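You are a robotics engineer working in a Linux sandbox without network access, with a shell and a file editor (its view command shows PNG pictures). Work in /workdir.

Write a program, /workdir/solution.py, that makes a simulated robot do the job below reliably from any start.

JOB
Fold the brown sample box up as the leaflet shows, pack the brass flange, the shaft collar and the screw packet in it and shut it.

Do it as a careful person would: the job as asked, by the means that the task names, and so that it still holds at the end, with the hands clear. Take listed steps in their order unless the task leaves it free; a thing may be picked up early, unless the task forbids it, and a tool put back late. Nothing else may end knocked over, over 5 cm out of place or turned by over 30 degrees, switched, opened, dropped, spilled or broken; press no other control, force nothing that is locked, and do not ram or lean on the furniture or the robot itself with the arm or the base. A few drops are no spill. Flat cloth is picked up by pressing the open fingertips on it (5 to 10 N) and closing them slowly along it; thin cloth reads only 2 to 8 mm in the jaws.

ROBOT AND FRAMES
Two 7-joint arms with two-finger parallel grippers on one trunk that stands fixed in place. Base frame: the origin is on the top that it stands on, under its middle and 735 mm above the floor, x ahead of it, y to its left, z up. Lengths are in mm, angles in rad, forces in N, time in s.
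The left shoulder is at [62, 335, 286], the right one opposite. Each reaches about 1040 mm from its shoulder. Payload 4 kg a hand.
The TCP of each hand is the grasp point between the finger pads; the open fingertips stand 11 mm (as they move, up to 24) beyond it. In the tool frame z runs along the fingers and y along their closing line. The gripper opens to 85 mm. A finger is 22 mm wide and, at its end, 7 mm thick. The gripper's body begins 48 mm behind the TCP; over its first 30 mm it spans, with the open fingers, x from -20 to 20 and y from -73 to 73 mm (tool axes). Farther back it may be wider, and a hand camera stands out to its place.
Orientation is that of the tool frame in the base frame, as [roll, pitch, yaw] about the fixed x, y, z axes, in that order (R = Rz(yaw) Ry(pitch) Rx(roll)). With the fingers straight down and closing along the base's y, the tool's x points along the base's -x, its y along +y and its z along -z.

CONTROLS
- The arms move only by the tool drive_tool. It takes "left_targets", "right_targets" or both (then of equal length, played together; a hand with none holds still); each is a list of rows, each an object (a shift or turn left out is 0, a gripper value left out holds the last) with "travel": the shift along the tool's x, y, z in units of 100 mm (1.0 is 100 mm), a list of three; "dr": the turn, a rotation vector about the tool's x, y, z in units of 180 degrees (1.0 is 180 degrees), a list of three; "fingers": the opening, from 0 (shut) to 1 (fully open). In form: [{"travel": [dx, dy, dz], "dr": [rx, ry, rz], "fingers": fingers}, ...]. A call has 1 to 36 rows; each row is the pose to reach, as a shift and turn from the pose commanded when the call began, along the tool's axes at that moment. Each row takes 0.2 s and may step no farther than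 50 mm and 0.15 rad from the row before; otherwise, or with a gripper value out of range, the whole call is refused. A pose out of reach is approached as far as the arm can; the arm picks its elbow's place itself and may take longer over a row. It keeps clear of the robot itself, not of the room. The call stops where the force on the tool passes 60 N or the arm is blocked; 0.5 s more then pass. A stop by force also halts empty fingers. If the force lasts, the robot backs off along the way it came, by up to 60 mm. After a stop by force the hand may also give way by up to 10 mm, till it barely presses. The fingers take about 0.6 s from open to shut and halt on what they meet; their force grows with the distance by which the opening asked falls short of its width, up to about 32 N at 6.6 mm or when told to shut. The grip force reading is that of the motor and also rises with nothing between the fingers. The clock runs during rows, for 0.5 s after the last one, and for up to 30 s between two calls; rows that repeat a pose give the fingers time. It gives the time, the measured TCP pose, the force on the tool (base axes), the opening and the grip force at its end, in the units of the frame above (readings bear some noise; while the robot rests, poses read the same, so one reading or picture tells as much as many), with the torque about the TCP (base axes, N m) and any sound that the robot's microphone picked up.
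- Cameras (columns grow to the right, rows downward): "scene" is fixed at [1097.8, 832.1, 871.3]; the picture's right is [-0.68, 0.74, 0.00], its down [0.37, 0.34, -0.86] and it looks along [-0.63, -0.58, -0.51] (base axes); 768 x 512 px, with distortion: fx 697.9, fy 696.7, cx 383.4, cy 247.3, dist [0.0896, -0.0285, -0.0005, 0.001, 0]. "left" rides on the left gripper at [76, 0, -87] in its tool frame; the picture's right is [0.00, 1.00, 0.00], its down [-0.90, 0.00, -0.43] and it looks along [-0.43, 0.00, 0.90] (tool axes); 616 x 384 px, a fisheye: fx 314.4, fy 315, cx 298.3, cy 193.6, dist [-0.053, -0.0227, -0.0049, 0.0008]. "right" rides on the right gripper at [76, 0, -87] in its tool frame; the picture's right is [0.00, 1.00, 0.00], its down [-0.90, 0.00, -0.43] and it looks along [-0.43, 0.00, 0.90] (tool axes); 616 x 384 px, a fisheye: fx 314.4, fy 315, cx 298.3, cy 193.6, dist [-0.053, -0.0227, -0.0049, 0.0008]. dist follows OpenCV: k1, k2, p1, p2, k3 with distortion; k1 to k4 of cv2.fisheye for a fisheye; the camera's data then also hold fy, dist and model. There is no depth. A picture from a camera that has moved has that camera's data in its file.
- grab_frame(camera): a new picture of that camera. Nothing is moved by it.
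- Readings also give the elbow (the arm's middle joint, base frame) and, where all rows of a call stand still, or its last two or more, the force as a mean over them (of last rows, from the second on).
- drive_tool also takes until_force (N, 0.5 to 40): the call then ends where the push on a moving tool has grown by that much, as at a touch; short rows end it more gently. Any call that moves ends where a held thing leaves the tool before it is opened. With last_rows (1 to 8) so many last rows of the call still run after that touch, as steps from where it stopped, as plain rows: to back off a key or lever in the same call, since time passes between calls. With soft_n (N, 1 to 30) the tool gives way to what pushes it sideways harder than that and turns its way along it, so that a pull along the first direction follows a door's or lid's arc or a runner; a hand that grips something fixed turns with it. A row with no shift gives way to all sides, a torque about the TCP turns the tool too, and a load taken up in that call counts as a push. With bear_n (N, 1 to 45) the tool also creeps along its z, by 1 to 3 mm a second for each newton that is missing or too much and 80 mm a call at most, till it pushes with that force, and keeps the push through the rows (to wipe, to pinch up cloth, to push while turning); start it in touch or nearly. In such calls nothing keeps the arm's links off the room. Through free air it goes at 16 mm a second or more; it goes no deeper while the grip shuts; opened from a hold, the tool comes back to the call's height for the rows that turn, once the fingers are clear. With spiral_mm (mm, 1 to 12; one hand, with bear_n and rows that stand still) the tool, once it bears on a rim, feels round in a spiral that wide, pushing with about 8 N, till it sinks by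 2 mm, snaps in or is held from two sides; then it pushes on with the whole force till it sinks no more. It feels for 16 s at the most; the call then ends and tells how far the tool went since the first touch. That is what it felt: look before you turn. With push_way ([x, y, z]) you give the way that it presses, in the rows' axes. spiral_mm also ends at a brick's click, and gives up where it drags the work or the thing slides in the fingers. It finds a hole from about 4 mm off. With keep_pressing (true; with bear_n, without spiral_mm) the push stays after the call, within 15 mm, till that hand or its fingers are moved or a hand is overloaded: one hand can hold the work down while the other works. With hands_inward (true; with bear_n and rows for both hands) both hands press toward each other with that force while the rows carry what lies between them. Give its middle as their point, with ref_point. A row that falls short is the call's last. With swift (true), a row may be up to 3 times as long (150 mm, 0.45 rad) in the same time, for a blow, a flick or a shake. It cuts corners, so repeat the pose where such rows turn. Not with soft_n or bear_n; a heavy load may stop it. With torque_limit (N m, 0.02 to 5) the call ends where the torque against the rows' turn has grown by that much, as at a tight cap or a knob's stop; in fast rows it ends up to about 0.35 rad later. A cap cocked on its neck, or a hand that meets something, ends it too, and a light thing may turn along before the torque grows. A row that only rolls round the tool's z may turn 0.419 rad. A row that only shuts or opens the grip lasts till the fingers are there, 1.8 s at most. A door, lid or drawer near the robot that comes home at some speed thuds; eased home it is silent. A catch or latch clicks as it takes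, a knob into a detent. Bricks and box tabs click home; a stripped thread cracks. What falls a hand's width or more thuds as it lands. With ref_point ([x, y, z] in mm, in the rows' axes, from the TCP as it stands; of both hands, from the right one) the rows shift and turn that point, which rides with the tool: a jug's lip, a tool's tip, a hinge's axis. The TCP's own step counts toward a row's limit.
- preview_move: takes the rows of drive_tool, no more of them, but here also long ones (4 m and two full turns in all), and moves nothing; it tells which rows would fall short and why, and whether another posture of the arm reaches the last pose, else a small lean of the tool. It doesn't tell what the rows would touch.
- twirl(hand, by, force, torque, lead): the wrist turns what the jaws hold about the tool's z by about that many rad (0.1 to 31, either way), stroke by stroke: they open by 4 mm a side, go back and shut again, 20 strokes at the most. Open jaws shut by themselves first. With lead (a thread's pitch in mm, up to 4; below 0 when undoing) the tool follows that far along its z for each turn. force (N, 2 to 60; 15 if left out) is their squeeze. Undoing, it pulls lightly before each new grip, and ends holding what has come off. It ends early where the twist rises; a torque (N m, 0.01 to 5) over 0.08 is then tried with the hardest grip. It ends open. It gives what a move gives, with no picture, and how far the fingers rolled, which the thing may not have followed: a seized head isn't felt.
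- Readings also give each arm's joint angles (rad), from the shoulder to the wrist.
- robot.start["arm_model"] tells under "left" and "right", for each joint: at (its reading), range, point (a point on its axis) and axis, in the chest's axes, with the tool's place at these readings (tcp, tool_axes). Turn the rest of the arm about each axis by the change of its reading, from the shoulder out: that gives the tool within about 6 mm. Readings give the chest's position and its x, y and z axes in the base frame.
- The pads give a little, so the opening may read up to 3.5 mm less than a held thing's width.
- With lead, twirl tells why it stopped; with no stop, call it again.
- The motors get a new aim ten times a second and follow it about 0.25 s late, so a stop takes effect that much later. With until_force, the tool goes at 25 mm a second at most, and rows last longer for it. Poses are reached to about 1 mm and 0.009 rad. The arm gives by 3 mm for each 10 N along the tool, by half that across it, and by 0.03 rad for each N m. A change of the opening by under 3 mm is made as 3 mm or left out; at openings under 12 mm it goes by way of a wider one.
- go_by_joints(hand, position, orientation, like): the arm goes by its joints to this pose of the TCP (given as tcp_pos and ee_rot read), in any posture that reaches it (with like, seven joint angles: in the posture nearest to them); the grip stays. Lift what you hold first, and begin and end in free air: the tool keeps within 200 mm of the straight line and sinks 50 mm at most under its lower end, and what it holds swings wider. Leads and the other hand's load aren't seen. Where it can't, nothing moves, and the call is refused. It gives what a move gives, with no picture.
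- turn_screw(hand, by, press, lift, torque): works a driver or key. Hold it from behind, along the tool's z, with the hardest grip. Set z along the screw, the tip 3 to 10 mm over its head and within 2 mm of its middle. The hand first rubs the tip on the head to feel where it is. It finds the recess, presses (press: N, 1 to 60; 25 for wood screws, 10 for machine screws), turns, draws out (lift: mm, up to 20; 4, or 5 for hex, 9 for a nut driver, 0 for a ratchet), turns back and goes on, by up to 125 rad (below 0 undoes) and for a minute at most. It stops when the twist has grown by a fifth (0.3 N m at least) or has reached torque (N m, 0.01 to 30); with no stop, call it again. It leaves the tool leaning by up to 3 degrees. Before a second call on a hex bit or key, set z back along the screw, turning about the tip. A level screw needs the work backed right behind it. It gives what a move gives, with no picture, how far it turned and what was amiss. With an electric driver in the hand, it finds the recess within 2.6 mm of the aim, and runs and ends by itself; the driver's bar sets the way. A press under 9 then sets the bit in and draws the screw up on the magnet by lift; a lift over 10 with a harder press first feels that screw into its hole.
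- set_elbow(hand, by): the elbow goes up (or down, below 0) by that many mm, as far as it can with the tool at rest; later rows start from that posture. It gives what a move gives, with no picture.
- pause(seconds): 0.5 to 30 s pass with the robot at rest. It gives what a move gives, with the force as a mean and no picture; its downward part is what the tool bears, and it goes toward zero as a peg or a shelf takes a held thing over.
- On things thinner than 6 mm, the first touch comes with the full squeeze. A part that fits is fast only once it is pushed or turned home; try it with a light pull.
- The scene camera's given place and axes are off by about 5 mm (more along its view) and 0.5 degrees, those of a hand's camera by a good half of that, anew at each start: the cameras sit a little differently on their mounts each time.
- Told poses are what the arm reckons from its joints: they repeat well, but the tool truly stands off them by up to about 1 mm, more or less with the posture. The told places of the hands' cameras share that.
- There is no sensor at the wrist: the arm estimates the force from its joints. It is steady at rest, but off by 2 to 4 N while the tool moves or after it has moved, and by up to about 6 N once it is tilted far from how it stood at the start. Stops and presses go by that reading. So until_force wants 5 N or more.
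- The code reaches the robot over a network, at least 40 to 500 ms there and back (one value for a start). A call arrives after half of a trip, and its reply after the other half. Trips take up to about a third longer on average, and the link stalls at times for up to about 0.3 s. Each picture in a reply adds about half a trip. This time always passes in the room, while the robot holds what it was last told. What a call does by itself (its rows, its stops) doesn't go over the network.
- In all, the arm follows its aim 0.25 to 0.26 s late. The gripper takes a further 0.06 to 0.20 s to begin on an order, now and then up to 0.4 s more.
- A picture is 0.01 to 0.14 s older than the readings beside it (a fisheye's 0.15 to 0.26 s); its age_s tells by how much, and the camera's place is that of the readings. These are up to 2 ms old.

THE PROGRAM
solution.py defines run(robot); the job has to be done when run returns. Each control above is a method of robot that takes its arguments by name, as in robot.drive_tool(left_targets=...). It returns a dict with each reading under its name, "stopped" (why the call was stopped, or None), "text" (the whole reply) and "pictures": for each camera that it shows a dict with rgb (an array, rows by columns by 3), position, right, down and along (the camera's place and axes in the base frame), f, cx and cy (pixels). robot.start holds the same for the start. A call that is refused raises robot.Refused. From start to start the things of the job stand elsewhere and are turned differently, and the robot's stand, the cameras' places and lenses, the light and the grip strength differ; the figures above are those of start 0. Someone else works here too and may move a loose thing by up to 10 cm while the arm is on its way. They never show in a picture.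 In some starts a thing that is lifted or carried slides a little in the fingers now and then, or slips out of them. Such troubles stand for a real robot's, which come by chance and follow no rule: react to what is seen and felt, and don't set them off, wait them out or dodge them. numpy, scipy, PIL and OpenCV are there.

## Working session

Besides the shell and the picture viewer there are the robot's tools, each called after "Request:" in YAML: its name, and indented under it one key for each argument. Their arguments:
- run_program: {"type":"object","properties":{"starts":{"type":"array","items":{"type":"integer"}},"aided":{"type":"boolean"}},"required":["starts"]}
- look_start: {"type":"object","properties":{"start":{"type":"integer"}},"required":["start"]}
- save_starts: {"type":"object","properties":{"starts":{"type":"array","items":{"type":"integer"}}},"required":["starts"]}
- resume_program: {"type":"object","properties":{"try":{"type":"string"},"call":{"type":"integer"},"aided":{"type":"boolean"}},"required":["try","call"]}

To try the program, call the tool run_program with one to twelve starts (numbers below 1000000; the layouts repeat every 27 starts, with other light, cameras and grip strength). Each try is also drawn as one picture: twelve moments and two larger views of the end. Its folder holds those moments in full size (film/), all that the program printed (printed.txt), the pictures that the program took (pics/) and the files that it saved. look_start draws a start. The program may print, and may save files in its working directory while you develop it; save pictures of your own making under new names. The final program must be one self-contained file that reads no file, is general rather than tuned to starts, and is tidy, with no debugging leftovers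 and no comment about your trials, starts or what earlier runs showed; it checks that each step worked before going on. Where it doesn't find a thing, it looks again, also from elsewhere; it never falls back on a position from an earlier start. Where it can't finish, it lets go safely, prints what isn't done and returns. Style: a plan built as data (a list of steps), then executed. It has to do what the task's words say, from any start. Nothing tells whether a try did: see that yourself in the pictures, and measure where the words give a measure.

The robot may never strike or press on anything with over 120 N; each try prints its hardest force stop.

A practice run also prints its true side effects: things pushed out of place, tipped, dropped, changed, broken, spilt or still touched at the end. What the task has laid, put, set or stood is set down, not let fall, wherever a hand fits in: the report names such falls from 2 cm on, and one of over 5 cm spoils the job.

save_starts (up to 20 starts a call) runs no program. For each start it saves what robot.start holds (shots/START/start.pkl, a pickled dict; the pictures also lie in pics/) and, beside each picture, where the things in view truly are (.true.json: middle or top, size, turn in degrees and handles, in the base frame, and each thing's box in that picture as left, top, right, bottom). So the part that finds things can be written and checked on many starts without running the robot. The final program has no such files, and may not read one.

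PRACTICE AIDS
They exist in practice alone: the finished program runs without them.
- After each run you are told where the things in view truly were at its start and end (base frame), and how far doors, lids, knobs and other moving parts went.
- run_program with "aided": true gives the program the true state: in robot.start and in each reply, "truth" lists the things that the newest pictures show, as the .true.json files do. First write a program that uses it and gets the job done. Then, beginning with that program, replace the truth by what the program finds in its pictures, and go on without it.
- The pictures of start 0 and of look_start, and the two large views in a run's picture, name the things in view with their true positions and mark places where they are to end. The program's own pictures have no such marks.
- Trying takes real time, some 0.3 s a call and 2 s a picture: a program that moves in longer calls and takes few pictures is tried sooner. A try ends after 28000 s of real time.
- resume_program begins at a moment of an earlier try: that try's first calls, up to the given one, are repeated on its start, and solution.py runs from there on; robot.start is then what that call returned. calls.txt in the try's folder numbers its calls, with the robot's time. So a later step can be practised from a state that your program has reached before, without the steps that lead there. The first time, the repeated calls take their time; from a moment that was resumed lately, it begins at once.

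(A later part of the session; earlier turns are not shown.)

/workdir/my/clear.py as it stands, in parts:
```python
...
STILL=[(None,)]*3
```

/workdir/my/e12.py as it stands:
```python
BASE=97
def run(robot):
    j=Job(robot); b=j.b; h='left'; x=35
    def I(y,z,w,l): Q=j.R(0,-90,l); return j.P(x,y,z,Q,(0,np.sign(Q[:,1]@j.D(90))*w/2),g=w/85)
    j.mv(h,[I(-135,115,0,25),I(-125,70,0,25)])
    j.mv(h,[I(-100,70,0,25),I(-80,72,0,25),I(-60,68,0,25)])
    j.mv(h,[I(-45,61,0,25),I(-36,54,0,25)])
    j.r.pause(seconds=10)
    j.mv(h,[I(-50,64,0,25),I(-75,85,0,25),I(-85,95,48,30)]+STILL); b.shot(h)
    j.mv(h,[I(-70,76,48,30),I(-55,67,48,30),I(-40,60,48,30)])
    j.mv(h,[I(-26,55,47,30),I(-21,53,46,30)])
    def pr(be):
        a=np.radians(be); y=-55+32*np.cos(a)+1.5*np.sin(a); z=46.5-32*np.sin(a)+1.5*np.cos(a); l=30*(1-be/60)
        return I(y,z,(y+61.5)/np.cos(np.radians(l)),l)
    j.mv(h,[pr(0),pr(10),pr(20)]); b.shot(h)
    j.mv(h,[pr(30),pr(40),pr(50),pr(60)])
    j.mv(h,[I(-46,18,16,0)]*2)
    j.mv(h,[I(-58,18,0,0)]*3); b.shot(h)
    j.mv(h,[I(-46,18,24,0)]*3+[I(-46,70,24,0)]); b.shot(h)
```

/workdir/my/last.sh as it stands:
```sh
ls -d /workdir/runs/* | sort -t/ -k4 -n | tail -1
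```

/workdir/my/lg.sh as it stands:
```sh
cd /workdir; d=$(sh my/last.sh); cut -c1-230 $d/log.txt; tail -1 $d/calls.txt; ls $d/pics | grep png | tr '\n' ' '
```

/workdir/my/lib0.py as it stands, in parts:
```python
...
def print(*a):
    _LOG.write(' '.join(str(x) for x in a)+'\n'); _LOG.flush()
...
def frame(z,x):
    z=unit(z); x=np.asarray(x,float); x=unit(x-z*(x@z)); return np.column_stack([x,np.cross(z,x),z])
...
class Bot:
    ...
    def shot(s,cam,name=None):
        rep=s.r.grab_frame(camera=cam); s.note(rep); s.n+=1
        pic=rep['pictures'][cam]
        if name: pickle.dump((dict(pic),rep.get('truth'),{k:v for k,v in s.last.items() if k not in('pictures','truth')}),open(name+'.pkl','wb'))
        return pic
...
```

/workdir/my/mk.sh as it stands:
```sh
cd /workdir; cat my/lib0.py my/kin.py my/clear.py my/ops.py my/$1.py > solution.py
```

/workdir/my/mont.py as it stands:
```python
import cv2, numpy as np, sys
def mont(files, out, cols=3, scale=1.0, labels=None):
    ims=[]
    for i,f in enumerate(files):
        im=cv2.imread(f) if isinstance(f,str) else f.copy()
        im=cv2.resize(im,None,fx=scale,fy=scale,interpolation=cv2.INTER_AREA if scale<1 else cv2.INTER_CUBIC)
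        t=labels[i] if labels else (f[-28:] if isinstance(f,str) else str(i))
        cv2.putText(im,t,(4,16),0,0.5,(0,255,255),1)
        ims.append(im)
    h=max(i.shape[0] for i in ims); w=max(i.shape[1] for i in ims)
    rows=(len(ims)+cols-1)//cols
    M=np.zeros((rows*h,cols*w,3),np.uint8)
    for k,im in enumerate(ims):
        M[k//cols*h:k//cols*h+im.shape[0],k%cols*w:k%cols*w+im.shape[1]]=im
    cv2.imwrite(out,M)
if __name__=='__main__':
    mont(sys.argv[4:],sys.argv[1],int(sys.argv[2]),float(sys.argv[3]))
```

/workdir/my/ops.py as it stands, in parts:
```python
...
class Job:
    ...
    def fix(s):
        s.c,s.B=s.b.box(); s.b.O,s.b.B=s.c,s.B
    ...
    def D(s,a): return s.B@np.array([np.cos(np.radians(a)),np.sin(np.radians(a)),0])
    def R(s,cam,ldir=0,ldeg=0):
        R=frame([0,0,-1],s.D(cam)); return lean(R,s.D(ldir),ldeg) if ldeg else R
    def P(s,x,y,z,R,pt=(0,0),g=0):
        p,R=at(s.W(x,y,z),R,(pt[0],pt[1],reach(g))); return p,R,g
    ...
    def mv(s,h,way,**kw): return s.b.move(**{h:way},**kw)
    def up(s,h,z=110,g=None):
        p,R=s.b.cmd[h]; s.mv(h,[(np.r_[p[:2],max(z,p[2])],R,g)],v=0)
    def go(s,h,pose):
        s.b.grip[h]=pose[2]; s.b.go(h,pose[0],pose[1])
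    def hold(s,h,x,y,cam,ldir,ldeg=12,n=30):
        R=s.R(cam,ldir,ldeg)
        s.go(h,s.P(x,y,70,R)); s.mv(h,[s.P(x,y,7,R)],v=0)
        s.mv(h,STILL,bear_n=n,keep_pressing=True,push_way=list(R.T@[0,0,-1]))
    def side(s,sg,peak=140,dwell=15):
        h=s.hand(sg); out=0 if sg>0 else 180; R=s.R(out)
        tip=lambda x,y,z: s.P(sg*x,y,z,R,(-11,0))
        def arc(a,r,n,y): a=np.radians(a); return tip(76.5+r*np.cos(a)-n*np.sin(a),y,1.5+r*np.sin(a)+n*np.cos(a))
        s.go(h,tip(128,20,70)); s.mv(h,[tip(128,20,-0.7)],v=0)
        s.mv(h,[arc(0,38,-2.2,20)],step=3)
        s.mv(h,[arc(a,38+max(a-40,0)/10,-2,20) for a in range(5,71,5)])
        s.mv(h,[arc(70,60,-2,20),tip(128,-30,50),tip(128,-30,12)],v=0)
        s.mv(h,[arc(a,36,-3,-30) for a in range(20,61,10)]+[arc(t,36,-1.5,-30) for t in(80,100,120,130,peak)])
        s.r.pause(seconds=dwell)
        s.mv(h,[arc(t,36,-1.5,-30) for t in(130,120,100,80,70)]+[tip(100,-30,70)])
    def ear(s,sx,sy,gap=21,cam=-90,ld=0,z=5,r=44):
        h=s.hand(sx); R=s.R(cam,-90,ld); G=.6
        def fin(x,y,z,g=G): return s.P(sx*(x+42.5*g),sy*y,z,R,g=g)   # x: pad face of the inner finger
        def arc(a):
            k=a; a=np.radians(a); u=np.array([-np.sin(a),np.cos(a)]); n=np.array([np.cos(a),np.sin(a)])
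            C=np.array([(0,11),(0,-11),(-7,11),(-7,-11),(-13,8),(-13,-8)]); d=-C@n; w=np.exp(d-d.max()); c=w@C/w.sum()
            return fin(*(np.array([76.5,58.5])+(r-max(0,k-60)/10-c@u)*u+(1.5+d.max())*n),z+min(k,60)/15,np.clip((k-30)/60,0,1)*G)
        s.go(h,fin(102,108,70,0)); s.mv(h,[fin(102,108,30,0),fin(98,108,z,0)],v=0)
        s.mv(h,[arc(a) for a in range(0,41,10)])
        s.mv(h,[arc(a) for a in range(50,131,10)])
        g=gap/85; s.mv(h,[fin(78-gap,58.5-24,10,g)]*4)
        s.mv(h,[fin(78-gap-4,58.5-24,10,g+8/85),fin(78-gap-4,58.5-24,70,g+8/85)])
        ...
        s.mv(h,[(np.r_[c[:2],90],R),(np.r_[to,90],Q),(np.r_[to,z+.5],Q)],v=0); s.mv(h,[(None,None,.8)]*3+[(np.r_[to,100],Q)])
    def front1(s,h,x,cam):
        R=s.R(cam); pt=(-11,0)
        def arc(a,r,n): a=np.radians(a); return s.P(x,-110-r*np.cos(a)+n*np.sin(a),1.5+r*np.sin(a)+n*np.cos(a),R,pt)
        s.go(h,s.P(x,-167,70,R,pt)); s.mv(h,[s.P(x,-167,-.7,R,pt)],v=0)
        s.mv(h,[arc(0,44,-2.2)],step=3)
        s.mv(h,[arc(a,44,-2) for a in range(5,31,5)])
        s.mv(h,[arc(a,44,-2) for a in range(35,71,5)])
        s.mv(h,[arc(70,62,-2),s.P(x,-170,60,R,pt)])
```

```bash
sh /workdir/my/lg.sh
```

```text
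#98 l [  34.6 -135.    92.3]   F [-1 -4  0]    FW=50 IW=2 LBE=83 LFE=82 LS=83 RBE=82 RFE=81 RS=80 WT=28 |=234,-3,1 87/0
#99 l [ 34.5 -79.6  94. ] err [-0.5 -9.4  4.2] rot 1.4 F [  1 -16   7]    FW=75 IW=-1 LFE=86 LS=81 RFE=86 RS=78 WT=31
#100 l [ 35.3 -67.6  91.8] err [  0.3 -21.5  16. ] rot 2.3 F [  5 -31  28]    FW=80 IW=-8 LFE=87 RFE=87 WT=32 |=226,-6,1 92/0
#102 l [ 34.  -94.3  83.6] err [ -1.   21.7 -17. ] rot 2.0 F [ 0 -2 -1] o48   FW=72 IW=-2 LFE=85 LS=80 RFE=85 WT=28 |=224,-8,1 95/0
#104 l [ 35.3 -74.3  67.8] err [ 0.3 -3.4  2.2]  F [ 2 -7  3] o52   FW=76 IW=-4 LFE=86 RFE=86 WT=31
#105 l [ 36.1 -65.7  67. ] err [  1.1 -14.5   7.6] rot 1.3 F [  4 -24  12] o49   FW=79 IW=-3 LFE=87 RFE=87 WT=26 |=222,-7,1 96/0
#106 l [ 35.9 -48.   47.2] err [ 0.9  2.3 -3.3] rot 1.4 F [  5 -18   9] o49 c21  FW=56 IW=16 LFE=82 RBE=81 RFE=81 WT=69 |=216,-11,1 101/0
#108 l [ 35.1 -44.4  40.6] err [ 0.1  5.2 -2.1] rot 1.6 F [  8 -14  13] o50 c11  FW=57 LFE=89 LS=86 RFE=93 RS=85 WT=92
#109 l [ 35.2 -45.3  40. ] err [ 0.2  8.7 -1.7] rot 1.5 F [ 8 -8 16] o50 c12  FW=56 LFE=88 LS=87 RFE=92 RS=86 WT=93
#110 l [ 35.8 -47.3  38.5] err [ 0.8 10.7 -3.5] rot 1.3 F [ 8 -5 13] o50 c13  FW=53 LFE=87 LS=89 RFE=90 RS=88 WT=96
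#112 l [ 35.2 -50.8  64.2] err [  0.2   7.2 -29. ] rot 1.4 F [ 1 -8 11] o27 c15 ['stopped in row 5 (left hand): the held thing left the tool; the commanded pose is now the measured one'] IW=6 LFE=84 LS=85 RFE=83 RS=83 WT=94 |=217,
113 287.4 s grab_frame
131_left.png 138_left.png 142_left.png 146_left.png 149_left.png 
```

```bash
cd /workdir; python3 - <<'EOF'
s=open('my/e12.py').read()
s=s.replace("h='left'; x=35\n","h='left'; x=38\n    j.up('right'); j.fix(); j.hold('right',-22,30,90,160,15)\n")
open('my/e12.py','w').write(s)
EOF
sh my/mk.sh e12
```

```text
(no output)
```

Request:
resume_program:
  try: "024_start20"
  call: 97
  aided: true

```text
start 20: the program ran to its end; ended at 305 s after 22 calls; force stops 0; side effects: sample box is still touched; sample box inner is still touched; picture: runs/026_start20/film.png
truly, at the start (base frame, mm): brown sample box middle [234.0, -3.0, 2.0], turned 85.0 degrees; brass flange middle [256.0, -243.0, 9.0], turned 132.0 degrees; brown sample box inside top [232.0, -3.0, 3.0], turned 85.0 degrees; shaft collar middle [142.0, -176.0, 9.0], turned -160.0 degrees; screw packet middle [85.0, 182.0, 9.0], turned 123.0 degrees; brown sample box right front ear middle [329.0, 87.0, 2.0], turned to -0.0 degrees (shut 90.0, open 0.0); brown sample box inner wall middle [369.0, -16.0, 2.0], turned to -0.0 degrees (shut 90.0, open 0.0); brown sample box wall top middle [344.0, -13.0, 2.0], turned to -0.0 degrees (shut 90.0, open 0.0); brown sample box front wall middle [318.0, -11.0, 2.0], turned to -0.0 degrees (shut 90.0, open 0.0); brown sample box right side middle [243.0, 95.0, 2.0], turned to -0.0 degrees (shut 90.0, open 0.0); brown sample box left front ear middle [311.0, -110.0, 2.0], turned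 to -0.0 degrees (shut 90.0, open 0.0); brown sample box right back ear middle [160.0, 103.0, 2.0], turned to 0.0 degrees (shut 90.0, open 0.0); brown sample box left side middle [225.0, -102.0, 2.0], turned to -0.0 degrees (shut 90.0, open 0.0); brown sample box back wall middle [150.0, 4.0, 2.0], turned to -0.0 degrees (shut 90.0, open 0.0); brown sample box left back ear middle [142.0, -94.0, 2.0], turned to 0.0 degrees (shut 90.0, open 0.0); brown sample box right lid wing middle [77.0, 100.0, 2.0], turned to 0.0 degrees (shut 90.0, open 0.0)
truly, at the end (base frame, mm): brown sample box middle [235.0, -1.0, 1.0], turned 86.0 degrees; brass flange middle [256.0, -243.0, 9.0], turned 132.0 degrees; brown sample box inside top [233.0, -1.0, 3.0], turned 86.0 degrees; shaft collar middle [142.0, -176.0, 9.0], turned -160.0 degrees; screw packet middle [267.0, 249.0, 9.0], turned 149.0 degrees; brown sample box left back ear middle [170.0, -52.0, 28.0], turned to 82.9 degrees (shut 90.0, open 0.0); brown sample box inner wall middle [304.0, -6.0, 74.0], turned to 0.8 degrees (shut 90.0, open 0.0); brown sample box wall top middle [307.0, -7.0, 49.0], turned to 22.2 degrees (shut 90.0, open 0.0); brown sample box left side middle [229.0, -82.0, 24.0], turned to 80.0 degrees (shut 90.0, open 0.0); brown sample box back wall middle [151.0, 5.0, 2.0], turned to 0.6 degrees (shut 90.0, open 0.0); brown sample box right front ear middle [299.0, 47.0, 29.0], turned to 85.7 degrees (shut 90.0, open 0.0); brown sample box front wall middle [302.0, -6.0, 23.0], turned to 75.2 degrees (shut 90.0, open 0.0); brown sample box right back ear middle [177.0, 59.0, 28.0], turned to 81.5 degrees (shut 90.0, open 0.0); brown sample box left front ear middle [291.0, -58.0, 29.0], turned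 to 86.1 degrees (shut 90.0, open 0.0); brown sample box right side middle [241.0, 79.0, 24.0], turned to 78.5 degrees (shut 90.0, open 0.0); brown sample box lid middle [72.0, 11.0, 2.0], turned to -0.4 degrees (shut 90.0, open 0.0)
truly, parts that move: brown sample box right front ear turns from 90 (shut) to 0 (open) degrees: -0 at the start, -0 to 108.5 on the way, 85.7 at the end; brown sample box inner wall turns from 90 (shut) to 0 (open) degrees: -0 at the start, -0 to 13.9 on the way, 0.8 at the end; brown sample box wall top turns from 90 (shut) to 0 (open) degrees: -0 at the start, -0 to 58.2 on the way, 22.2 at the end; brown sample box front wall turns from 90 (shut) to 0 (open) degrees: -0 at the start, -0 to 93.1 on the way, 75.2 at the end; brown sample box right side turns from 90 (shut) to 0 (open) degrees: -0 at the start, -0 to 80.7 on the way, 78.5 at the end; brown sample box left front ear turns from 90 (shut) to 0 (open) degrees: -0 at the start, -0 to 110.3 on the way, 86.1 at the end; brown sample box right back ear turns from 90 (shut) to 0 (open) degrees: 0 at the start, 0 to 81.7 on the way, 81.5 at the end; brown sample box left side turns from 90 (shut) to 0 (open) degrees: -0 at the start, -0 to 82.7 on the way, 80 at the end
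```

```bash
sh /workdir/my/lg.sh
```

```text
#103 r [-28.1  31.4  26.5] err [-0.2 -0.7 -3.7]  F [-4 -3 30]    FW=50 IW=2 LBE=83 LFE=82 LS=83 RBE=82 RFE=81 RS=80 WT=28 |=234,-3,1 86/0
#104 l [  37.5 -134.9   91.6]   F [ 0 -1  0]    
#105 l [ 37.6 -70.4  90.8]   F [ 0 -4  1]    FW=80 IW=3 LFE=87 LS=81 RFE=87 RS=78 WT=36
#106 l [ 37.7 -52.4  80. ] err [-0.3 -6.3  4.2]  F [  0 -12   8]    FW=92 IW=14 LFE=103 RFE=100 RS=80 WT=47
#108 l [  38.1 -115.2  100.3]   F [-1 -2 -1] o49   FW=54 IW=2 LFE=82 RFE=81 RS=81 WT=31 |=233,-2,1 87/0
#110 l [ 37.4 -71.7  66.4]   F [ 0 -3 -1] o49   FW=59 RFE=82 RS=80
#111 l [ 37.4 -54.   61.6] err [-0.6 -2.8  2.2]  F [ 3 -7  4] o47   FW=83 IW=1 LFE=88 LS=80 RFE=88 RS=79 WT=27
#112 l [ 37.4 -56.7  57.3] err [-0.6 -6.4  6.8] rot 1.2 F [ 2 -9 14] o43   FW=78 IW=5 LFE=87 RFE=86 WT=39
#114 l [ 37.7 -53.3  51.8] err [-0.3 -3.7  9.1] rot 1.1 F [ 3 -4 21] o41 c6  FW=79 IW=11 RFE=87 WT=52
#115 l [ 37.8 -54.2  50.8] err [-0.2 -0.2  9.1]  F [ 5  1 24] o43 c7  FW=78 RFE=86 WT=53
#116 l [ 37.3 -54.6  50. ] err [-0.7  3.4  8. ]  F [ 4  6 22] o43 c8  FW=77 WT=54
#118 l [ 37.5 -58.4  93.4]   F [ 1 -2 -1] o24  ['stopped in row 5 (left hand): the held thing left the tool; the commanded pose is now the measured one'] BW=1 FW=75 IW=1 LFE=86 RS=78 WT=22 |=235,-1,1 86/0
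119 304.1 s grab_frame
132_left.png 146_left.png 150_left.png 154_left.png 157_left.png 
```

```bash
cd /workdir; cat > my/e12.py <<'EOF'
BASE=104
def run(robot):
    j=Job(robot); b=j.b; h='left'; x=38
    def I(y,z,w,l): Q=j.R(0,-90,l); return j.P(x,y,z,Q,(0,np.sign(Q[:,1]@j.D(90))*w/2),g=w/85)
    j.mv(h,[I(-110,80,0,25),I(-80,82,0,25),I(-55,82,0,25)])
    j.mv(h,[I(-40,76,0,22),I(-29,67,0,19)])
    j.mv(h,[I(-22,58,0,15),I(-19,50,0,12)])
    j.mv(h,[I(-18,43,0,8),I(-19,36,0,5)]); b.shot(h)
    j.mv(h,[I(-21,28,0,0),I(-26,21,0,0)])
    j.mv(h,[I(-34,16,0,0),I(-40,15,0,0)])
    j.mv(h,[I(-44,15,0,0),I(-47,15,0,0)]); b.shot(h)
    j.mv(h,[I(-25,20,0,0),I(-25,90,0,0)]); b.shot(h)
EOF
sh my/mk.sh e12
```

```text
(no output)
```

Request:
resume_program:
  try: "026_start20"
  call: 104
  aided: true

```text
start 20: the program ran to its end; ended at 282 s after 11 calls; force stops 0; side effects: sample box is still touched; picture: runs/027_start20/film.png
truly, at the start (base frame, mm): brown sample box middle [234.0, -3.0, 2.0], turned 85.0 degrees; brass flange middle [256.0, -243.0, 9.0], turned 132.0 degrees; brown sample box inside top [232.0, -3.0, 3.0], turned 85.0 degrees; shaft collar middle [142.0, -176.0, 9.0], turned -160.0 degrees; screw packet middle [85.0, 182.0, 9.0], turned 123.0 degrees; brown sample box right front ear middle [329.0, 87.0, 2.0], turned to -0.0 degrees (shut 90.0, open 0.0); brown sample box inner wall middle [369.0, -16.0, 2.0], turned to -0.0 degrees (shut 90.0, open 0.0); brown sample box wall top middle [344.0, -13.0, 2.0], turned to -0.0 degrees (shut 90.0, open 0.0); brown sample box front wall middle [318.0, -11.0, 2.0], turned to -0.0 degrees (shut 90.0, open 0.0); brown sample box right side middle [243.0, 95.0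, 2.0], turned to -0.0 degrees (shut 90.0, open 0.0); brown sample box left front ear middle [311.0, -110.0, 2.0], turned to -0.0 degrees (shut 90.0, open 0.0); brown sample box right back ear middle [160.0, 103.0, 2.0], turned to 0.0 degrees (shut 90.0, open 0.0); brown sample box left side middle [225.0, -102.0, 2.0], turned to -0.0 degrees (shut 90.0, open 0.0); brown sample box back wall middle [150.0, 4.0, 2.0], turned to -0.0 degrees (shut 90.0, open 0.0); brown sample box left back ear middle [142.0, -94.0, 2.0], turned to 0.0 degrees (shut 90.0, open 0.0); brown sample box right lid wing middle [77.0, 100.0, 2.0], turned to 0.0 degrees (shut 90.0, open 0.0)
truly, at the end (base frame, mm): brown sample box middle [235.0, -2.0, 1.0], turned 86.0 degrees; brass flange middle [256.0, -243.0, 9.0], turned 132.0 degrees; brown sample box inside top [234.0, -2.0, 3.0], turned 86.0 degrees; shaft collar middle [142.0, -176.0, 9.0], turned -160.0 degrees; screw packet middle [267.0, 249.0, 9.0], turned 149.0 degrees; brown sample box left back ear middle [170.0, -51.0, 26.0], turned to 83.0 degrees (shut 90.0, open 0.0); brown sample box left side middle [230.0, -80.0, 24.0], turned to 85.4 degrees (shut 90.0, open 0.0); brown sample box back wall middle [151.0, 4.0, 1.0], turned to 0.3 degrees (shut 90.0, open 0.0); brown sample box inner wall middle [306.0, -8.0, 56.0], turned to 57.3 degrees (shut 90.0, open 0.0); brown sample box right back ear middle [178.0, 57.0, 27.0], turned to 81.7 degrees (shut 90.0, open 0.0); brown sample box right front ear middle [302.0, 45.0, 28.0], turned to 81.1 degrees (shut 90.0, open 0.0); brown sample box left front ear middle [293.0, -57.0, 26.0], turned to 83.7 degrees (shut 90.0, open 0.0); brown sample box right side middle [241.0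, 77.0, 24.0], turned to 82.0 degrees (shut 90.0, open 0.0); brown sample box front wall middle [311.0, -8.0, 19.0], turned to 52.0 degrees (shut 90.0, open 0.0); brown sample box lid middle [73.0, 9.0, 2.0], turned to -0.1 degrees (shut 90.0, open 0.0); brown sample box left lid wing middle [64.0, -79.0, 2.0], turned to 0.0 degrees (shut 90.0, open 0.0)
truly, parts that move: brown sample box right front ear turns from 90 (shut) to 0 (open) degrees: -0 at the start, -0 to 98.8 on the way, 81.1 at the end; brown sample box inner wall turns from 90 (shut) to 0 (open) degrees: -0 at the start, -0 to 108.7 on the way, 57.3 at the end; brown sample box wall top turns from 90 (shut) to 0 (open) degrees: -0 at the start, -0 to 68.9 on the way, 37.1 at the end; brown sample box front wall turns from 90 (shut) to 0 (open) degrees: -0 at the start, -0 to 91.5 on the way, 52 at the end; brown sample box right side turns from 90 (shut) to 0 (open) degrees: -0 at the start, -0 to 88 on the way, 82 at the end; brown sample box left front ear turns from 90 (shut) to 0 (open) degrees: -0 at the start, -0 to 99.4 on the way, 83.7 at the end; brown sample box right back ear turns from 90 (shut) to 0 (open) degrees: 0 at the start, 0 to 81.7 on the way, 81.7 at the end; brown sample box left side turns from 90 (shut) to 0 (open) degrees: -0 at the start, -0 to 88 on the way, 85.4 at the end
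```

```bash
sh /workdir/my/lg.sh
```

```text
#105 l [ 37.9 -65.7 104.4]   F [ 0 -3  1]    FW=76 IW=5 LBE=83 LFE=86 LS=81 RBE=82 RFE=86 RS=78 WT=40 |=234,-3,1 86/0
#106 l [ 37.5 -38.1  90.5] err [-0.5 -1.3  0.8]  F [-1 -4  1]    FW=91 IW=9 LFE=98 LS=82 RFE=99 RS=80 WT=49
#107 l [ 37.3 -26.5  75.8] err [-0.7 -2.5  2.3]  F [ 2 -3  6]  c14  FW=92 IW=42 LFE=99 RFE=98 RS=82 WT=47
#108 l [ 37.5 -20.9  60.9]   F [ 0 -1  4]  c0  FW=91 IW=64 LFE=95 LS=84 RFE=95 RS=84 WT=50
#110 l [ 38.  -24.7  45.5]   F [ 2 -1  6]  c-0  FW=87 IW=74 LFE=89 LS=87 RFE=89 RS=87 WT=67
#111 l [ 38.2 -34.8  38.5] err [ 0.2  5.2 -0.5]  F [-1  5  2]  c1  FW=89 IW=98 WT=68
#112 l [ 38.  -40.5  37. ] err [ 0.   6.5 -2. ]  F [-1  7 -1]  c-1  FW=90 IW=108 LFE=90 LS=88 RFE=90 RS=88 WT=69 |=235,-3,1 86/0
#114 l [ 37.8 -25.3 114.2]   F [ 2 -1  1]  c23  FW=52 IW=57 LFE=84 LS=85 RFE=81 RS=82 WT=37 |=236,-2,1 86/0
115 281.6 s grab_frame
146_left.png 151_left.png 153_left.png 
```

```bash
cd /workdir; cat > my/e12.py <<'EOF'
BASE=112
def run(robot):
    j=Job(robot); b=j.b; h='left'; x=38
    def I(y,z,w,l): Q=j.R(0,-90,l); return j.P(x,y,z,Q,(0,np.sign(Q[:,1]@j.D(90))*w/2),g=w/85)
    b.cmd[h]=I(-47,15,0,0)[:2]
    j.mv(h,[I(-47,10,0,0),I(-47,6,0,0)]); b.shot(h)
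    j.mv(h,[I(-50,6,0,0)])
    j.mv(h,[I(-50,3,0,0)])
    j.mv(h,[I(-53,3,0,0)])
    j.mv(h,[I(-25,20,0,0),I(-25,90,0,0)]); b.shot(h)
EOF
sh my/mk.sh e12
```

```text
(no output)
```

Request:
resume_program:
  try: "027_start20"
  call: 112
  aided: true

```text
start 20: the program ran to its end; ended at 287 s after 7 calls; force stops 0; side effects: sample box is still touched; picture: runs/028_start20/film.png
truly, at the start (base frame, mm): brown sample box middle [234.0, -3.0, 2.0], turned 85.0 degrees; brass flange middle [256.0, -243.0, 9.0], turned 132.0 degrees; brown sample box inside top [232.0, -3.0, 3.0], turned 85.0 degrees; shaft collar middle [142.0, -176.0, 9.0], turned -160.0 degrees; screw packet middle [85.0, 182.0, 9.0], turned 123.0 degrees; brown sample box right front ear middle [329.0, 87.0, 2.0], turned to -0.0 degrees (shut 90.0, open 0.0); brown sample box inner wall middle [369.0, -16.0, 2.0], turned to -0.0 degrees (shut 90.0, open 0.0); brown sample box wall top middle [344.0, -13.0, 2.0], turned to -0.0 degrees (shut 90.0, open 0.0); brown sample box front wall middle [318.0, -11.0, 2.0], turned to -0.0 degrees (shut 90.0, open 0.0); brown sample box right side middle [243.0, 95.0, 2.0], turned to -0.0 degrees (shut 90.0, open 0.0); brown sample box left front ear middle [311.0, -110.0, 2.0], turned to -0.0 degrees (shut 90.0, open 0.0); brown sample box right back ear middle [160.0, 103.0, 2.0], turned to 0.0 degrees (shut 90.0, open 0.0); brown sample box left side middle [225.0, -102.0, 2.0], turned to -0.0 degrees (shut 90.0, open 0.0); brown sample box back wall middle [150.0, 4.0, 2.0], turned to -0.0 degrees (shut 90.0, open 0.0); brown sample box left back ear middle [142.0, -94.0, 2.0], turned to 0.0 degrees (shut 90.0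, open 0.0); brown sample box right lid wing middle [77.0, 100.0, 2.0], turned to 0.0 degrees (shut 90.0, open 0.0)
truly, at the end (base frame, mm): brown sample box middle [237.0, -2.0, 1.0], turned 85.0 degrees; brass flange middle [256.0, -243.0, 9.0], turned 132.0 degrees; brown sample box inside top [235.0, -2.0, 3.0], turned 85.0 degrees; shaft collar middle [142.0, -176.0, 9.0], turned -160.0 degrees; screw packet middle [267.0, 249.0, 9.0], turned 149.0 degrees; brown sample box left back ear middle [171.0, -50.0, 26.0], turned to 83.0 degrees (shut 90.0, open 0.0); brown sample box left side middle [230.0, -80.0, 24.0], turned to 85.4 degrees (shut 90.0, open 0.0); brown sample box back wall middle [153.0, 5.0, 1.0], turned to 0.3 degrees (shut 90.0, open 0.0); brown sample box inner wall middle [305.0, -8.0, 54.0], turned to 62.4 degrees (shut 90.0, open 0.0); brown sample box right front ear middle [303.0, 44.0, 28.0], turned to 81.1 degrees (shut 90.0, open 0.0); brown sample box right back ear middle [179.0, 57.0, 27.0], turned to 81.7 degrees (shut 90.0, open 0.0); brown sample box wall top middle [325.0, -10.0, 41.0], turned to 39.6 degrees (shut 90.0, open 0.0); brown sample box left front ear middle [294.0, -57.0, 26.0], turned to 83.7 degrees (shut 90.0, open 0.0); brown sample box right side middle [243.0, 77.0, 24.0], turned to 82.0 degrees (shut 90.0, open 0.0); brown sample box front wall middle [312.0, -8.0, 19.0], turned to 52.0 degrees (shut 90.0, open 0.0); brown sample box lid middle [74.0, 11.0, 2.0], turned to -0.1 degrees (shut 90.0, open 0.0)
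truly, parts that move: brown sample box right front ear turns from 90 (shut) to 0 (open) degrees: -0 at the start, -0 to 98.8 on the way, 81.1 at the end; brown sample box inner wall turns from 90 (shut) to 0 (open) degrees: -0 at the start, -0 to 108.5 on the way, 62.4 at the end; brown sample box wall top turns from 90 (shut) to 0 (open) degrees: -0 at the start, -0 to 70 on the way, 39.6 at the end; brown sample box front wall turns from 90 (shut) to 0 (open) degrees: -0 at the start, -0 to 91.5 on the way, 52 at the end; brown sample box right side turns from 90 (shut) to 0 (open) degrees: -0 at the start, -0 to 88.3 on the way, 82 at the end; brown sample box left front ear turns from 90 (shut) to 0 (open) degrees: -0 at the start, -0 to 99.4 on the way, 83.7 at the end; brown sample box right back ear turns from 90 (shut) to 0 (open) degrees: 0 at the start, 0 to 81.7 on the way, 81.7 at the end; brown sample box left side turns from 90 (shut) to 0 (open) degrees: -0 at the start, -0 to 88.3 on the way, 85.4 at the end
```

```bash
sh /workdir/my/lg.sh; cd /workdir; d=$(sh my/last.sh); python3 my/mont.py my/a.png 2 1.4 runs/027_start20/pics/151_left.png $(ls $d/pics/*left.png | tail -2 | head -1)
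```

```text
#113 l [ 37.9 -40.   34.5] err [-0.1  7.   4.5]  F [ 2  9 16]  c-1  FW=90 IW=108 LBE=83 LFE=90 LS=88 RBE=82 RFE=90 RS=88 WT=70 |=235,-2,1 86/0
#115 l [ 37.8 -40.4  34.5] err [-0.2  9.6  4.5]  F [ 2 13 16]  c0  |=236,-2,1 86/0
#116 l [ 37.7 -40.7  34.2] err [-0.3  9.3  7.2]  F [ 3 15 24]  c0  
#117 l [ 37.7 -41.2  34.1] err [-0.3 11.8  7.1]  F [ 3 18 25]  c-0  |=236,-2,1 85/0
#118 l [ 38.3 -36.5 107.3] err [  0.3 -11.5  -6.7]  F [-1 -3  0]    FW=52 IW=62 LFE=84 LS=86 RFE=81 RS=82 WT=40 |=237,-2,1 85/0
119 286.4 s grab_frame
153_left.png 159_left.png 
```

View /workdir/my/a.png

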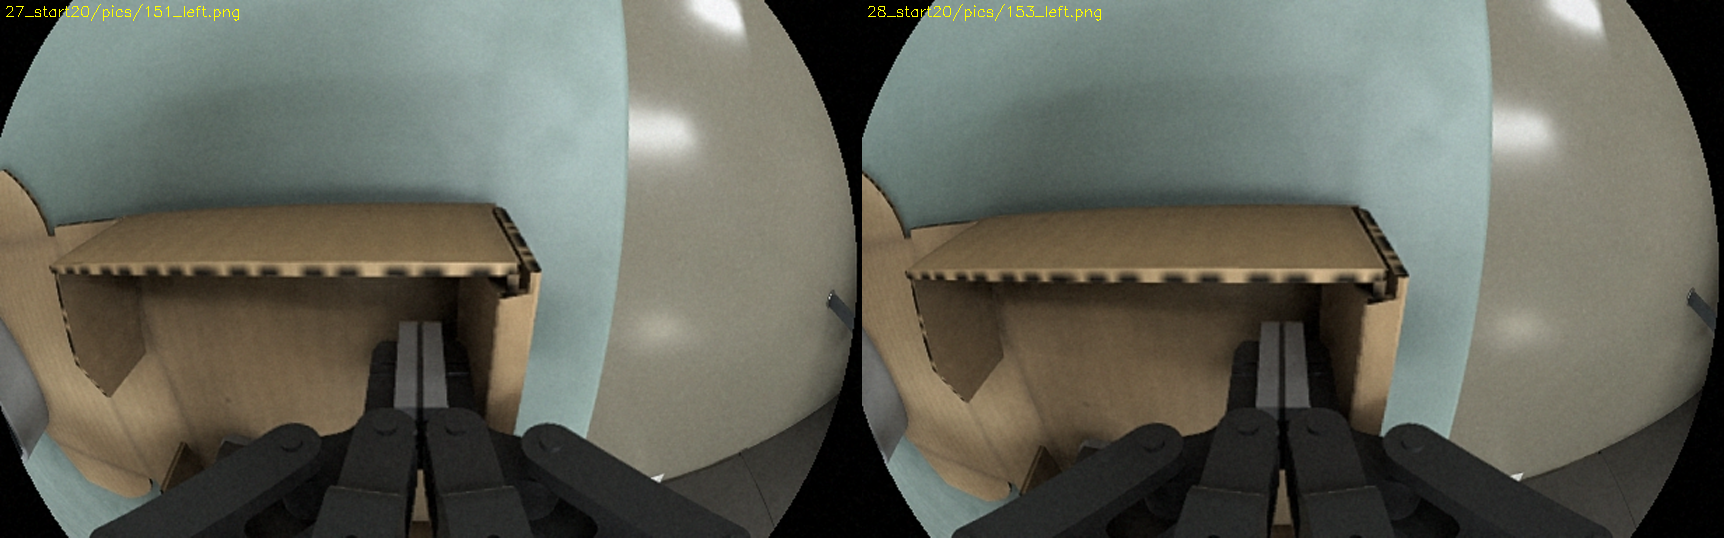

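```bash
cd /workdir; cat > my/e12.py <<'EOF'
BASE=119
def run(robot):
    j=Job(robot); b=j.b; h='left'; x=47
    def I(y,z,w,l): Q=j.R(0,-90,l); return j.P(x,y,z,Q,(0,np.sign(Q[:,1]@j.D(90))*w/2),g=w/85)
    j.mv(h,[I(-50,100,50,30),I(-52,72,50,30)]+STILL)
    j.mv(h,[I(-45,62,50,30),I(-33,56,48,30),I(-24,52,45,28)])
    def pr(be):
        a=np.radians(be); y=-55+35*np.cos(a)+1.5*np.sin(a); z=48-35*np.sin(a)+1.5*np.cos(a); l=26*(1-be/60)
        return I(y,z,(y+62)/np.cos(np.radians(l)),l)
    j.mv(h,[pr(0),pr(10),pr(20),pr(30)])
    j.mv(h,[pr(40),pr(50),pr(60)])
    j.mv(h,[I(-43,13,20,0)]*2)
    j.mv(h,[I(-58,12,0,0)]*3); b.shot(h)
    j.mv(h,[I(-58,7,0,0)]*2)
    j.mv(h,[I(-46,12,24,0)]*3+[I(-46,70,24,0)]); b.shot(h)
EOF
sh my/mk.sh e12
```

```text
(no output)
```

Request:
resume_program:
  try: "028_start20"
  call: 119
  aided: true

```text
start 20: the program ran to its end; ended at 304 s after 10 calls; force stops 0; side effects: sample box is still touched; picture: runs/029_start20/film.png
truly, at the start (base frame, mm): brown sample box middle [234.0, -3.0, 2.0], turned 85.0 degrees; brass flange middle [256.0, -243.0, 9.0], turned 132.0 degrees; brown sample box inside top [232.0, -3.0, 3.0], turned 85.0 degrees; shaft collar middle [142.0, -176.0, 9.0], turned -160.0 degrees; screw packet middle [85.0, 182.0, 9.0], turned 123.0 degrees; brown sample box right front ear middle [329.0, 87.0, 2.0], turned to -0.0 degrees (shut 90.0, open 0.0); brown sample box inner wall middle [369.0, -16.0, 2.0], turned to -0.0 degrees (shut 90.0, open 0.0); brown sample box wall top middle [344.0, -13.0, 2.0], turned to -0.0 degrees (shut 90.0, open 0.0); brown sample box front wall middle [318.0, -11.0, 2.0], turned to -0.0 degrees (shut 90.0, open 0.0); brown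 sample box right side middle [243.0, 95.0, 2.0], turned to -0.0 degrees (shut 90.0, open 0.0); brown sample box left front ear middle [311.0, -110.0, 2.0], turned to -0.0 degrees (shut 90.0, open 0.0); brown sample box right back ear middle [160.0, 103.0, 2.0], turned to 0.0 degrees (shut 90.0, open 0.0); brown sample box left side middle [225.0, -102.0, 2.0], turned to -0.0 degrees (shut 90.0, open 0.0); brown sample box back wall middle [150.0, 4.0, 2.0], turned to -0.0 degrees (shut 90.0, open 0.0); brown sample box left back ear middle [142.0, -94.0, 2.0], turned to 0.0 degrees (shut 90.0, open 0.0); brown sample box right lid wing middle [77.0, 100.0, 2.0], turned to 0.0 degrees (shut 90.0, open 0.0)
truly, at the end (base frame, mm): brown sample box middle [237.0, -2.0, 1.0], turned 85.0 degrees; brass flange middle [256.0, -243.0, 9.0], turned 132.0 degrees; brown sample box inside top [235.0, -2.0, 3.0], turned 85.0 degrees; shaft collar middle [142.0, -176.0, 9.0], turned -160.0 degrees; screw packet middle [267.0, 249.0, 9.0], turned 149.0 degrees; brown sample box left back ear middle [171.0, -50.0, 26.0], turned to 83.0 degrees (shut 90.0, open 0.0); brown sample box left side middle [230.0, -80.0, 24.0], turned to 85.4 degrees (shut 90.0, open 0.0); brown sample box inner wall middle [306.0, -9.0, 53.0], turned to 71.8 degrees (shut 90.0, open 0.0); brown sample box back wall middle [153.0, 5.0, 2.0], turned to 0.5 degrees (shut 90.0, open 0.0); brown sample box right front ear middle [303.0, 43.0, 28.0], turned to 81.1 degrees (shut 90.0, open 0.0); brown sample box wall top middle [326.0, -10.0, 41.0], turned to 31.1 degrees (shut 90.0, open 0.0); brown sample box right back ear middle [180.0, 58.0, 27.0], turned to 81.7 degrees (shut 90.0, open 0.0); brown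 sample box front wall middle [312.0, -9.0, 19.0], turned to 52.0 degrees (shut 90.0, open 0.0); brown sample box left front ear middle [293.0, -58.0, 26.0], turned to 83.7 degrees (shut 90.0, open 0.0); brown sample box right side middle [244.0, 77.0, 24.0], turned to 82.0 degrees (shut 90.0, open 0.0); brown sample box lid middle [74.0, 12.0, 2.0], turned to -0.4 degrees (shut 90.0, open 0.0)
truly, parts that move: brown sample box right front ear turns from 90 (shut) to 0 (open) degrees: -0 at the start, -0 to 89.9 on the way, 81.1 at the end; brown sample box inner wall turns from 90 (shut) to 0 (open) degrees: -0 at the start, -0 to 132.8 on the way, 71.8 at the end; brown sample box wall top turns from 90 (shut) to 0 (open) degrees: -0 at the start, -0 to 70 on the way, 31.1 at the end; brown sample box front wall turns from 90 (shut) to 0 (open) degrees: -0 at the start, -0 to 90.6 on the way, 52 at the end; brown sample box right side turns from 90 (shut) to 0 (open) degrees: -0 at the start, -0 to 89.6 on the way, 82 at the end; brown sample box left front ear turns from 90 (shut) to 0 (open) degrees: -0 at the start, -0 to 89.9 on the way, 83.7 at the end; brown sample box right back ear turns from 90 (shut) to 0 (open) degrees: 0 at the start, 0 to 81.7 on the way, 81.7 at the end; brown sample box left side turns from 90 (shut) to 0 (open) degrees: -0 at the start, -0 to 89.8 on the way, 85.4 at the end
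```

```bash
sh /workdir/my/lg.sh
```

```text
#120 l [ 46.  -83.8  76.8]   F [ 0 -3  0] o50   FW=52 IW=62 LBE=83 LFE=84 LS=85 RBE=82 RFE=81 RS=82 WT=40 |=236,-2,1 85/0
#121 l [ 45.7 -60.   62.7] err [-1.3 -6.4  2.9] rot 1.4 F [  2 -12   4] o50   FW=69 IW=81 LFE=86 LS=84 RFE=85 RS=80 WT=21
#122 l [ 45.7 -49.8  51.3] err [-1.3 -2.   2.8]  F [ 2 -4  6] o44 c24  FW=77 IW=101 LFE=88 LS=88 RFE=88 RS=88
#123 l [ 46.  -45.8  38.4] err [-1.   3.3 -3.1]  F [-1  1  1] o32 c9  FW=88 IW=133 LFE=90 LS=90 RFE=90 RS=90 WT=10 |=236,-2,2 85/0
#124 l [ 45.5 -52.   36.3] err [-1.5  1.  -0.2]  F [1 1 0] o19 c12  BW=1 FW=90 IW=123 WT=40 |=236,-2,1 85/0
#125 l [ 45.8 -56.2  35.8] err [-1.2  1.8 -0.2]  F [-1  3  0] o9 c16  FW=91 IW=122 WT=57
#127 l [ 45.7 -56.3  35.6] err [-1.3  1.7  4.6]  F [ 0  4 10] o9 c16  IW=120 WT=59
#128 l [ 46.  -58.6  93.2]   F [ 0 -2  1] o24   BW=0 FW=52 IW=72 LFE=84 LS=86 RFE=81 RS=82 WT=31 |=237,-2,1 85/0
129 303.1 s grab_frame
160_left.png 168_left.png 171_left.png 
```

```bash
cd /workdir
python3 - <<'EOF'
s=open('my/ops.py').read()
s=s.replace("def side(s,sg,peak=140,dwell=15)","def side(s,sg,peak=151,dwell=30)").replace("(80,100,120,130,peak)","(80,100,120,130,140,peak)").replace("for t in(130,120,100,80,70)","for t in(140,130,120,100,80,70)")
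s=s.replace("def ear(s,sx,sy,gap=21","def ear(s,sx,sy,gap=12")
s=s.replace("s.go(h,fin(102,108,70,0)); s.mv(h,[fin(102,108,30,0),fin(98,108,z,0)],v=0)\n        s.mv(h,[arc(a) for a in range(0,41,10)])","s.go(h,fin(114,105,70,0)); s.mv(h,[fin(114,105,z,0)],v=0)\n        s.mv(h,[arc(a) for a in range(-10,41,10)])")
i=s.index("    def front1(")
s=s[:i]+'''    def front1(s,h,x=45):
        R=s.R(-90); P=lambda y,z: s.P(x,y,z,R,(-11,0))
        def arc(a,r,n=-2.2): a=np.radians(a); return P(-110-r*np.cos(a)+n*np.sin(a),1.5+r*np.sin(a)+n*np.cos(a))
        s.go(h,P(-167,70)); s.mv(h,[P(-167,-.7)],v=0)
        s.mv(h,[arc(0,47)],step=3)
        s.mv(h,[arc(a,max(43,47-a/5)) for a in range(7,71,7)])
        s.mv(h,[arc(70,66),P(-160,80)])
    def front2(s,h,x=38):
        R=s.R(0); O=lambda y,z,w: s.P(x,y+w/2,z,R,g=w/85)
        s.go(h,O(-166,70,60)); s.mv(h,[O(-166,8,60)],v=0)
        s.mv(h,[O(-150,14,55),O(-138,22,48),O(-124,30,36),O(-110,34,22)])
        s.mv(h,[O(-107,34,0)]*3)
        arc=lambda a,w=0: O(-61-45*np.cos(np.radians(a))-w/2,24.5+45*np.sin(np.radians(a)),w)
        s.mv(h,[arc(a) for a in(20,30,40,50,60,70,80,90,93)])
        s.r.pause(seconds=20)
        s.mv(h,[arc(a) for a in(90,80,70,60)]+[arc(60,20)]*3+[O(-100,115,30)])
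    def front3(s,h,x=45):
        def I(y,z,w,l): Q=s.R(0,-90,l); return s.P(x,y,z,Q,(0,np.sign(Q[:,1]@s.D(90))*w/2),g=w/85)
        s.mv(h,[I(-135,115,0,25),I(-125,80,0,25)],v=0)
        s.mv(h,[I(-110,80,0,25),I(-80,82,0,25),I(-55,82,0,25)])
        s.mv(h,[I(-40,76,0,22),I(-29,67,0,19)])
        s.mv(h,[I(-22,58,0,15),I(-19,50,0,12)])
        s.mv(h,[I(-18,43,0,8),I(-19,36,0,5)])
        s.mv(h,[I(-21,28,0,0),I(-26,21,0,0)])
        s.mv(h,[I(-34,17,0,0),I(-40,16,0,0)])
        s.mv(h,[I(-44,16,0,0),I(-47,16,0,0)]); s.b.shot(h)
        s.mv(h,[I(-25,20,0,0),I(-25,90,0,0)]); s.b.shot(h)
'''
open('my/ops.py','w').write(s)
EOF
cat > my/e13.py <<'EOF'
def run(robot):
    j=Job(robot); b=j.b
    b.go('right',(400,-300,200),frame([0,0,-1],[0.3,-1,0]))
    j.go('left',j.P(128,20,100,j.R(0)))
    j.hold('right',-32,20,180,180,15); b.shot('left')
    j.side(1)
    j.go('left',j.P(128,-20,100,j.R(0)))
    j.up('right'); j.go('right',j.P(-128,20,100,j.R(180))); j.fix()
    j.hold('left',32,20,0,0,15); b.shot('right')
    j.side(-1); print('--- sides')
    j.ear(-1,-1); j.ear(-1,1); b.shot('right')
    j.go('right',j.P(-128,-20,100,j.R(180)))
    j.up('left'); j.go('left',j.P(128,-20,100,j.R(0))); j.fix()
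    j.hold('right',-30,0,180,180,15); b.shot('left')
    j.ear(1,1); j.ear(1,-1); b.shot('left'); print('--- ears')
    j.go('left',j.P(100,-130,100,j.R(-90)))
    j.up('right'); j.fix(); j.hold('right',-22,30,90,160,15)
    j.front1('left'); j.front2('left'); b.shot('left'); j.front3('left')
EOF
sh my/mk.sh e13
```

```text
(no output)
```

Request:
run_program:
  starts: [20]
  aided: true

```text
start 20: the program ran to its end; ended at 306 s after 98 calls; force stops 0; side effects: sample box is still touched; picture: runs/030_start20/film.png
truly, at the start (base frame, mm): brown sample box middle [234.0, -3.0, 2.0], turned 85.0 degrees; brass flange middle [256.0, -243.0, 9.0], turned 132.0 degrees; brown sample box inside top [232.0, -3.0, 3.0], turned 85.0 degrees; shaft collar middle [142.0, -176.0, 9.0], turned -160.0 degrees; screw packet middle [85.0, 182.0, 9.0], turned 123.0 degrees; brown sample box right front ear middle [329.0, 87.0, 2.0], turned to -0.0 degrees (shut 90.0, open 0.0); brown sample box inner wall middle [369.0, -16.0, 2.0], turned to -0.0 degrees (shut 90.0, open 0.0); brown sample box wall top middle [344.0, -13.0, 2.0], turned to -0.0 degrees (shut 90.0, open 0.0); brown sample box front wall middle [318.0, -11.0, 2.0], turned to -0.0 degrees (shut 90.0, open 0.0); brown sample box right side middle [243.0, 95.0, 2.0], turned to -0.0 degrees (shut 90.0, open 0.0); brown sample box left front ear middle [311.0, -110.0, 2.0], turned to -0.0 degrees (shut 90.0, open 0.0); brown sample box right back ear middle [160.0, 103.0, 2.0], turned to 0.0 degrees (shut 90.0, open 0.0); brown sample box left side middle [225.0, -102.0, 2.0], turned to -0.0 degrees (shut 90.0, open 0.0); brown sample box back wall middle [150.0, 4.0,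 2.0], turned to -0.0 degrees (shut 90.0, open 0.0); brown sample box left back ear middle [142.0, -94.0, 2.0], turned to 0.0 degrees (shut 90.0, open 0.0); brown sample box right lid wing middle [77.0, 100.0, 2.0], turned to 0.0 degrees (shut 90.0, open 0.0)
truly, at the end (base frame, mm): brown sample box middle [237.0, -2.0, 1.0], turned 83.0 degrees; brass flange middle [256.0, -243.0, 9.0], turned 132.0 degrees; brown sample box inside top [235.0, -1.0, 3.0], turned 83.0 degrees; shaft collar middle [91.0, -162.0, 9.0], turned -161.0 degrees; screw packet middle [85.0, 182.0, 9.0], turned 123.0 degrees; brown sample box left back ear middle [173.0, -46.0, 25.0], turned to 89.0 degrees (shut 90.0, open 0.0); brown sample box left side middle [228.0, -79.0, 24.0], turned to 87.3 degrees (shut 90.0, open 0.0); brown sample box back wall middle [153.0, 8.0, 1.0], turned to 0.3 degrees (shut 90.0, open 0.0); brown sample box right back ear middle [184.0, 57.0, 25.0], turned to 88.2 degrees (shut 90.0, open 0.0); brown sample box inner wall middle [307.0, -10.0, 58.0], turned to 30.8 degrees (shut 90.0, open 0.0); brown sample box left front ear middle [290.0, -57.0, 25.0], turned to 88.7 degrees (shut 90.0, open 0.0); brown sample box right front ear middle [301.0, 40.0, 25.0], turned to 88.8 degrees (shut 90.0, open 0.0); brown sample box right side middle [246.0, 75.0, 24.0], turned to 87.5 degrees (shut 90.0, open 0.0); brown sample box wall top middle [325.0, -12.0, 40.0], turned to 55.8 degrees (shut 90.0, open 0.0); brown sample box front wall middle [312.0, -10.0, 19.0], turned to 52.1 degrees (shut 90.0, open 0.0); brown sample box lid middle [75.0, 17.0, 2.0], turned to -0.2 degrees (shut 90.0, open 0.0)
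truly, parts that move: brown sample box right front ear turns from 90 (shut) to 0 (open) degrees: -0 at the start, -26.8 to 165.8 on the way, 88.8 at the end; brown sample box inner wall turns from 90 (shut) to 0 (open) degrees: -0 at the start, -8.7 to 60.2 on the way, 30.8 at the end; brown sample box wall top turns from 90 (shut) to 0 (open) degrees: -0 at the start, -0 to 98.3 on the way, 55.8 at the end; brown sample box front wall turns from 90 (shut) to 0 (open) degrees: -0 at the start, -0.1 to 90.8 on the way, 52.1 at the end; brown sample box right side turns from 90 (shut) to 0 (open) degrees: -0 at the start, -0 to 145.6 on the way, 87.5 at the end; brown sample box left front ear turns from 90 (shut) to 0 (open) degrees: -0 at the start, -26.1 to 164.9 on the way, 88.7 at the end; brown sample box right back ear turns from 90 (shut) to 0 (open) degrees: 0 at the start, -26.8 to 165.1 on the way, 88.2 at the end; brown sample box left side turns from 90 (shut) to 0 (open) degrees: -0 at the start, -0 to 145.3 on the way, 87.3 at the end
```

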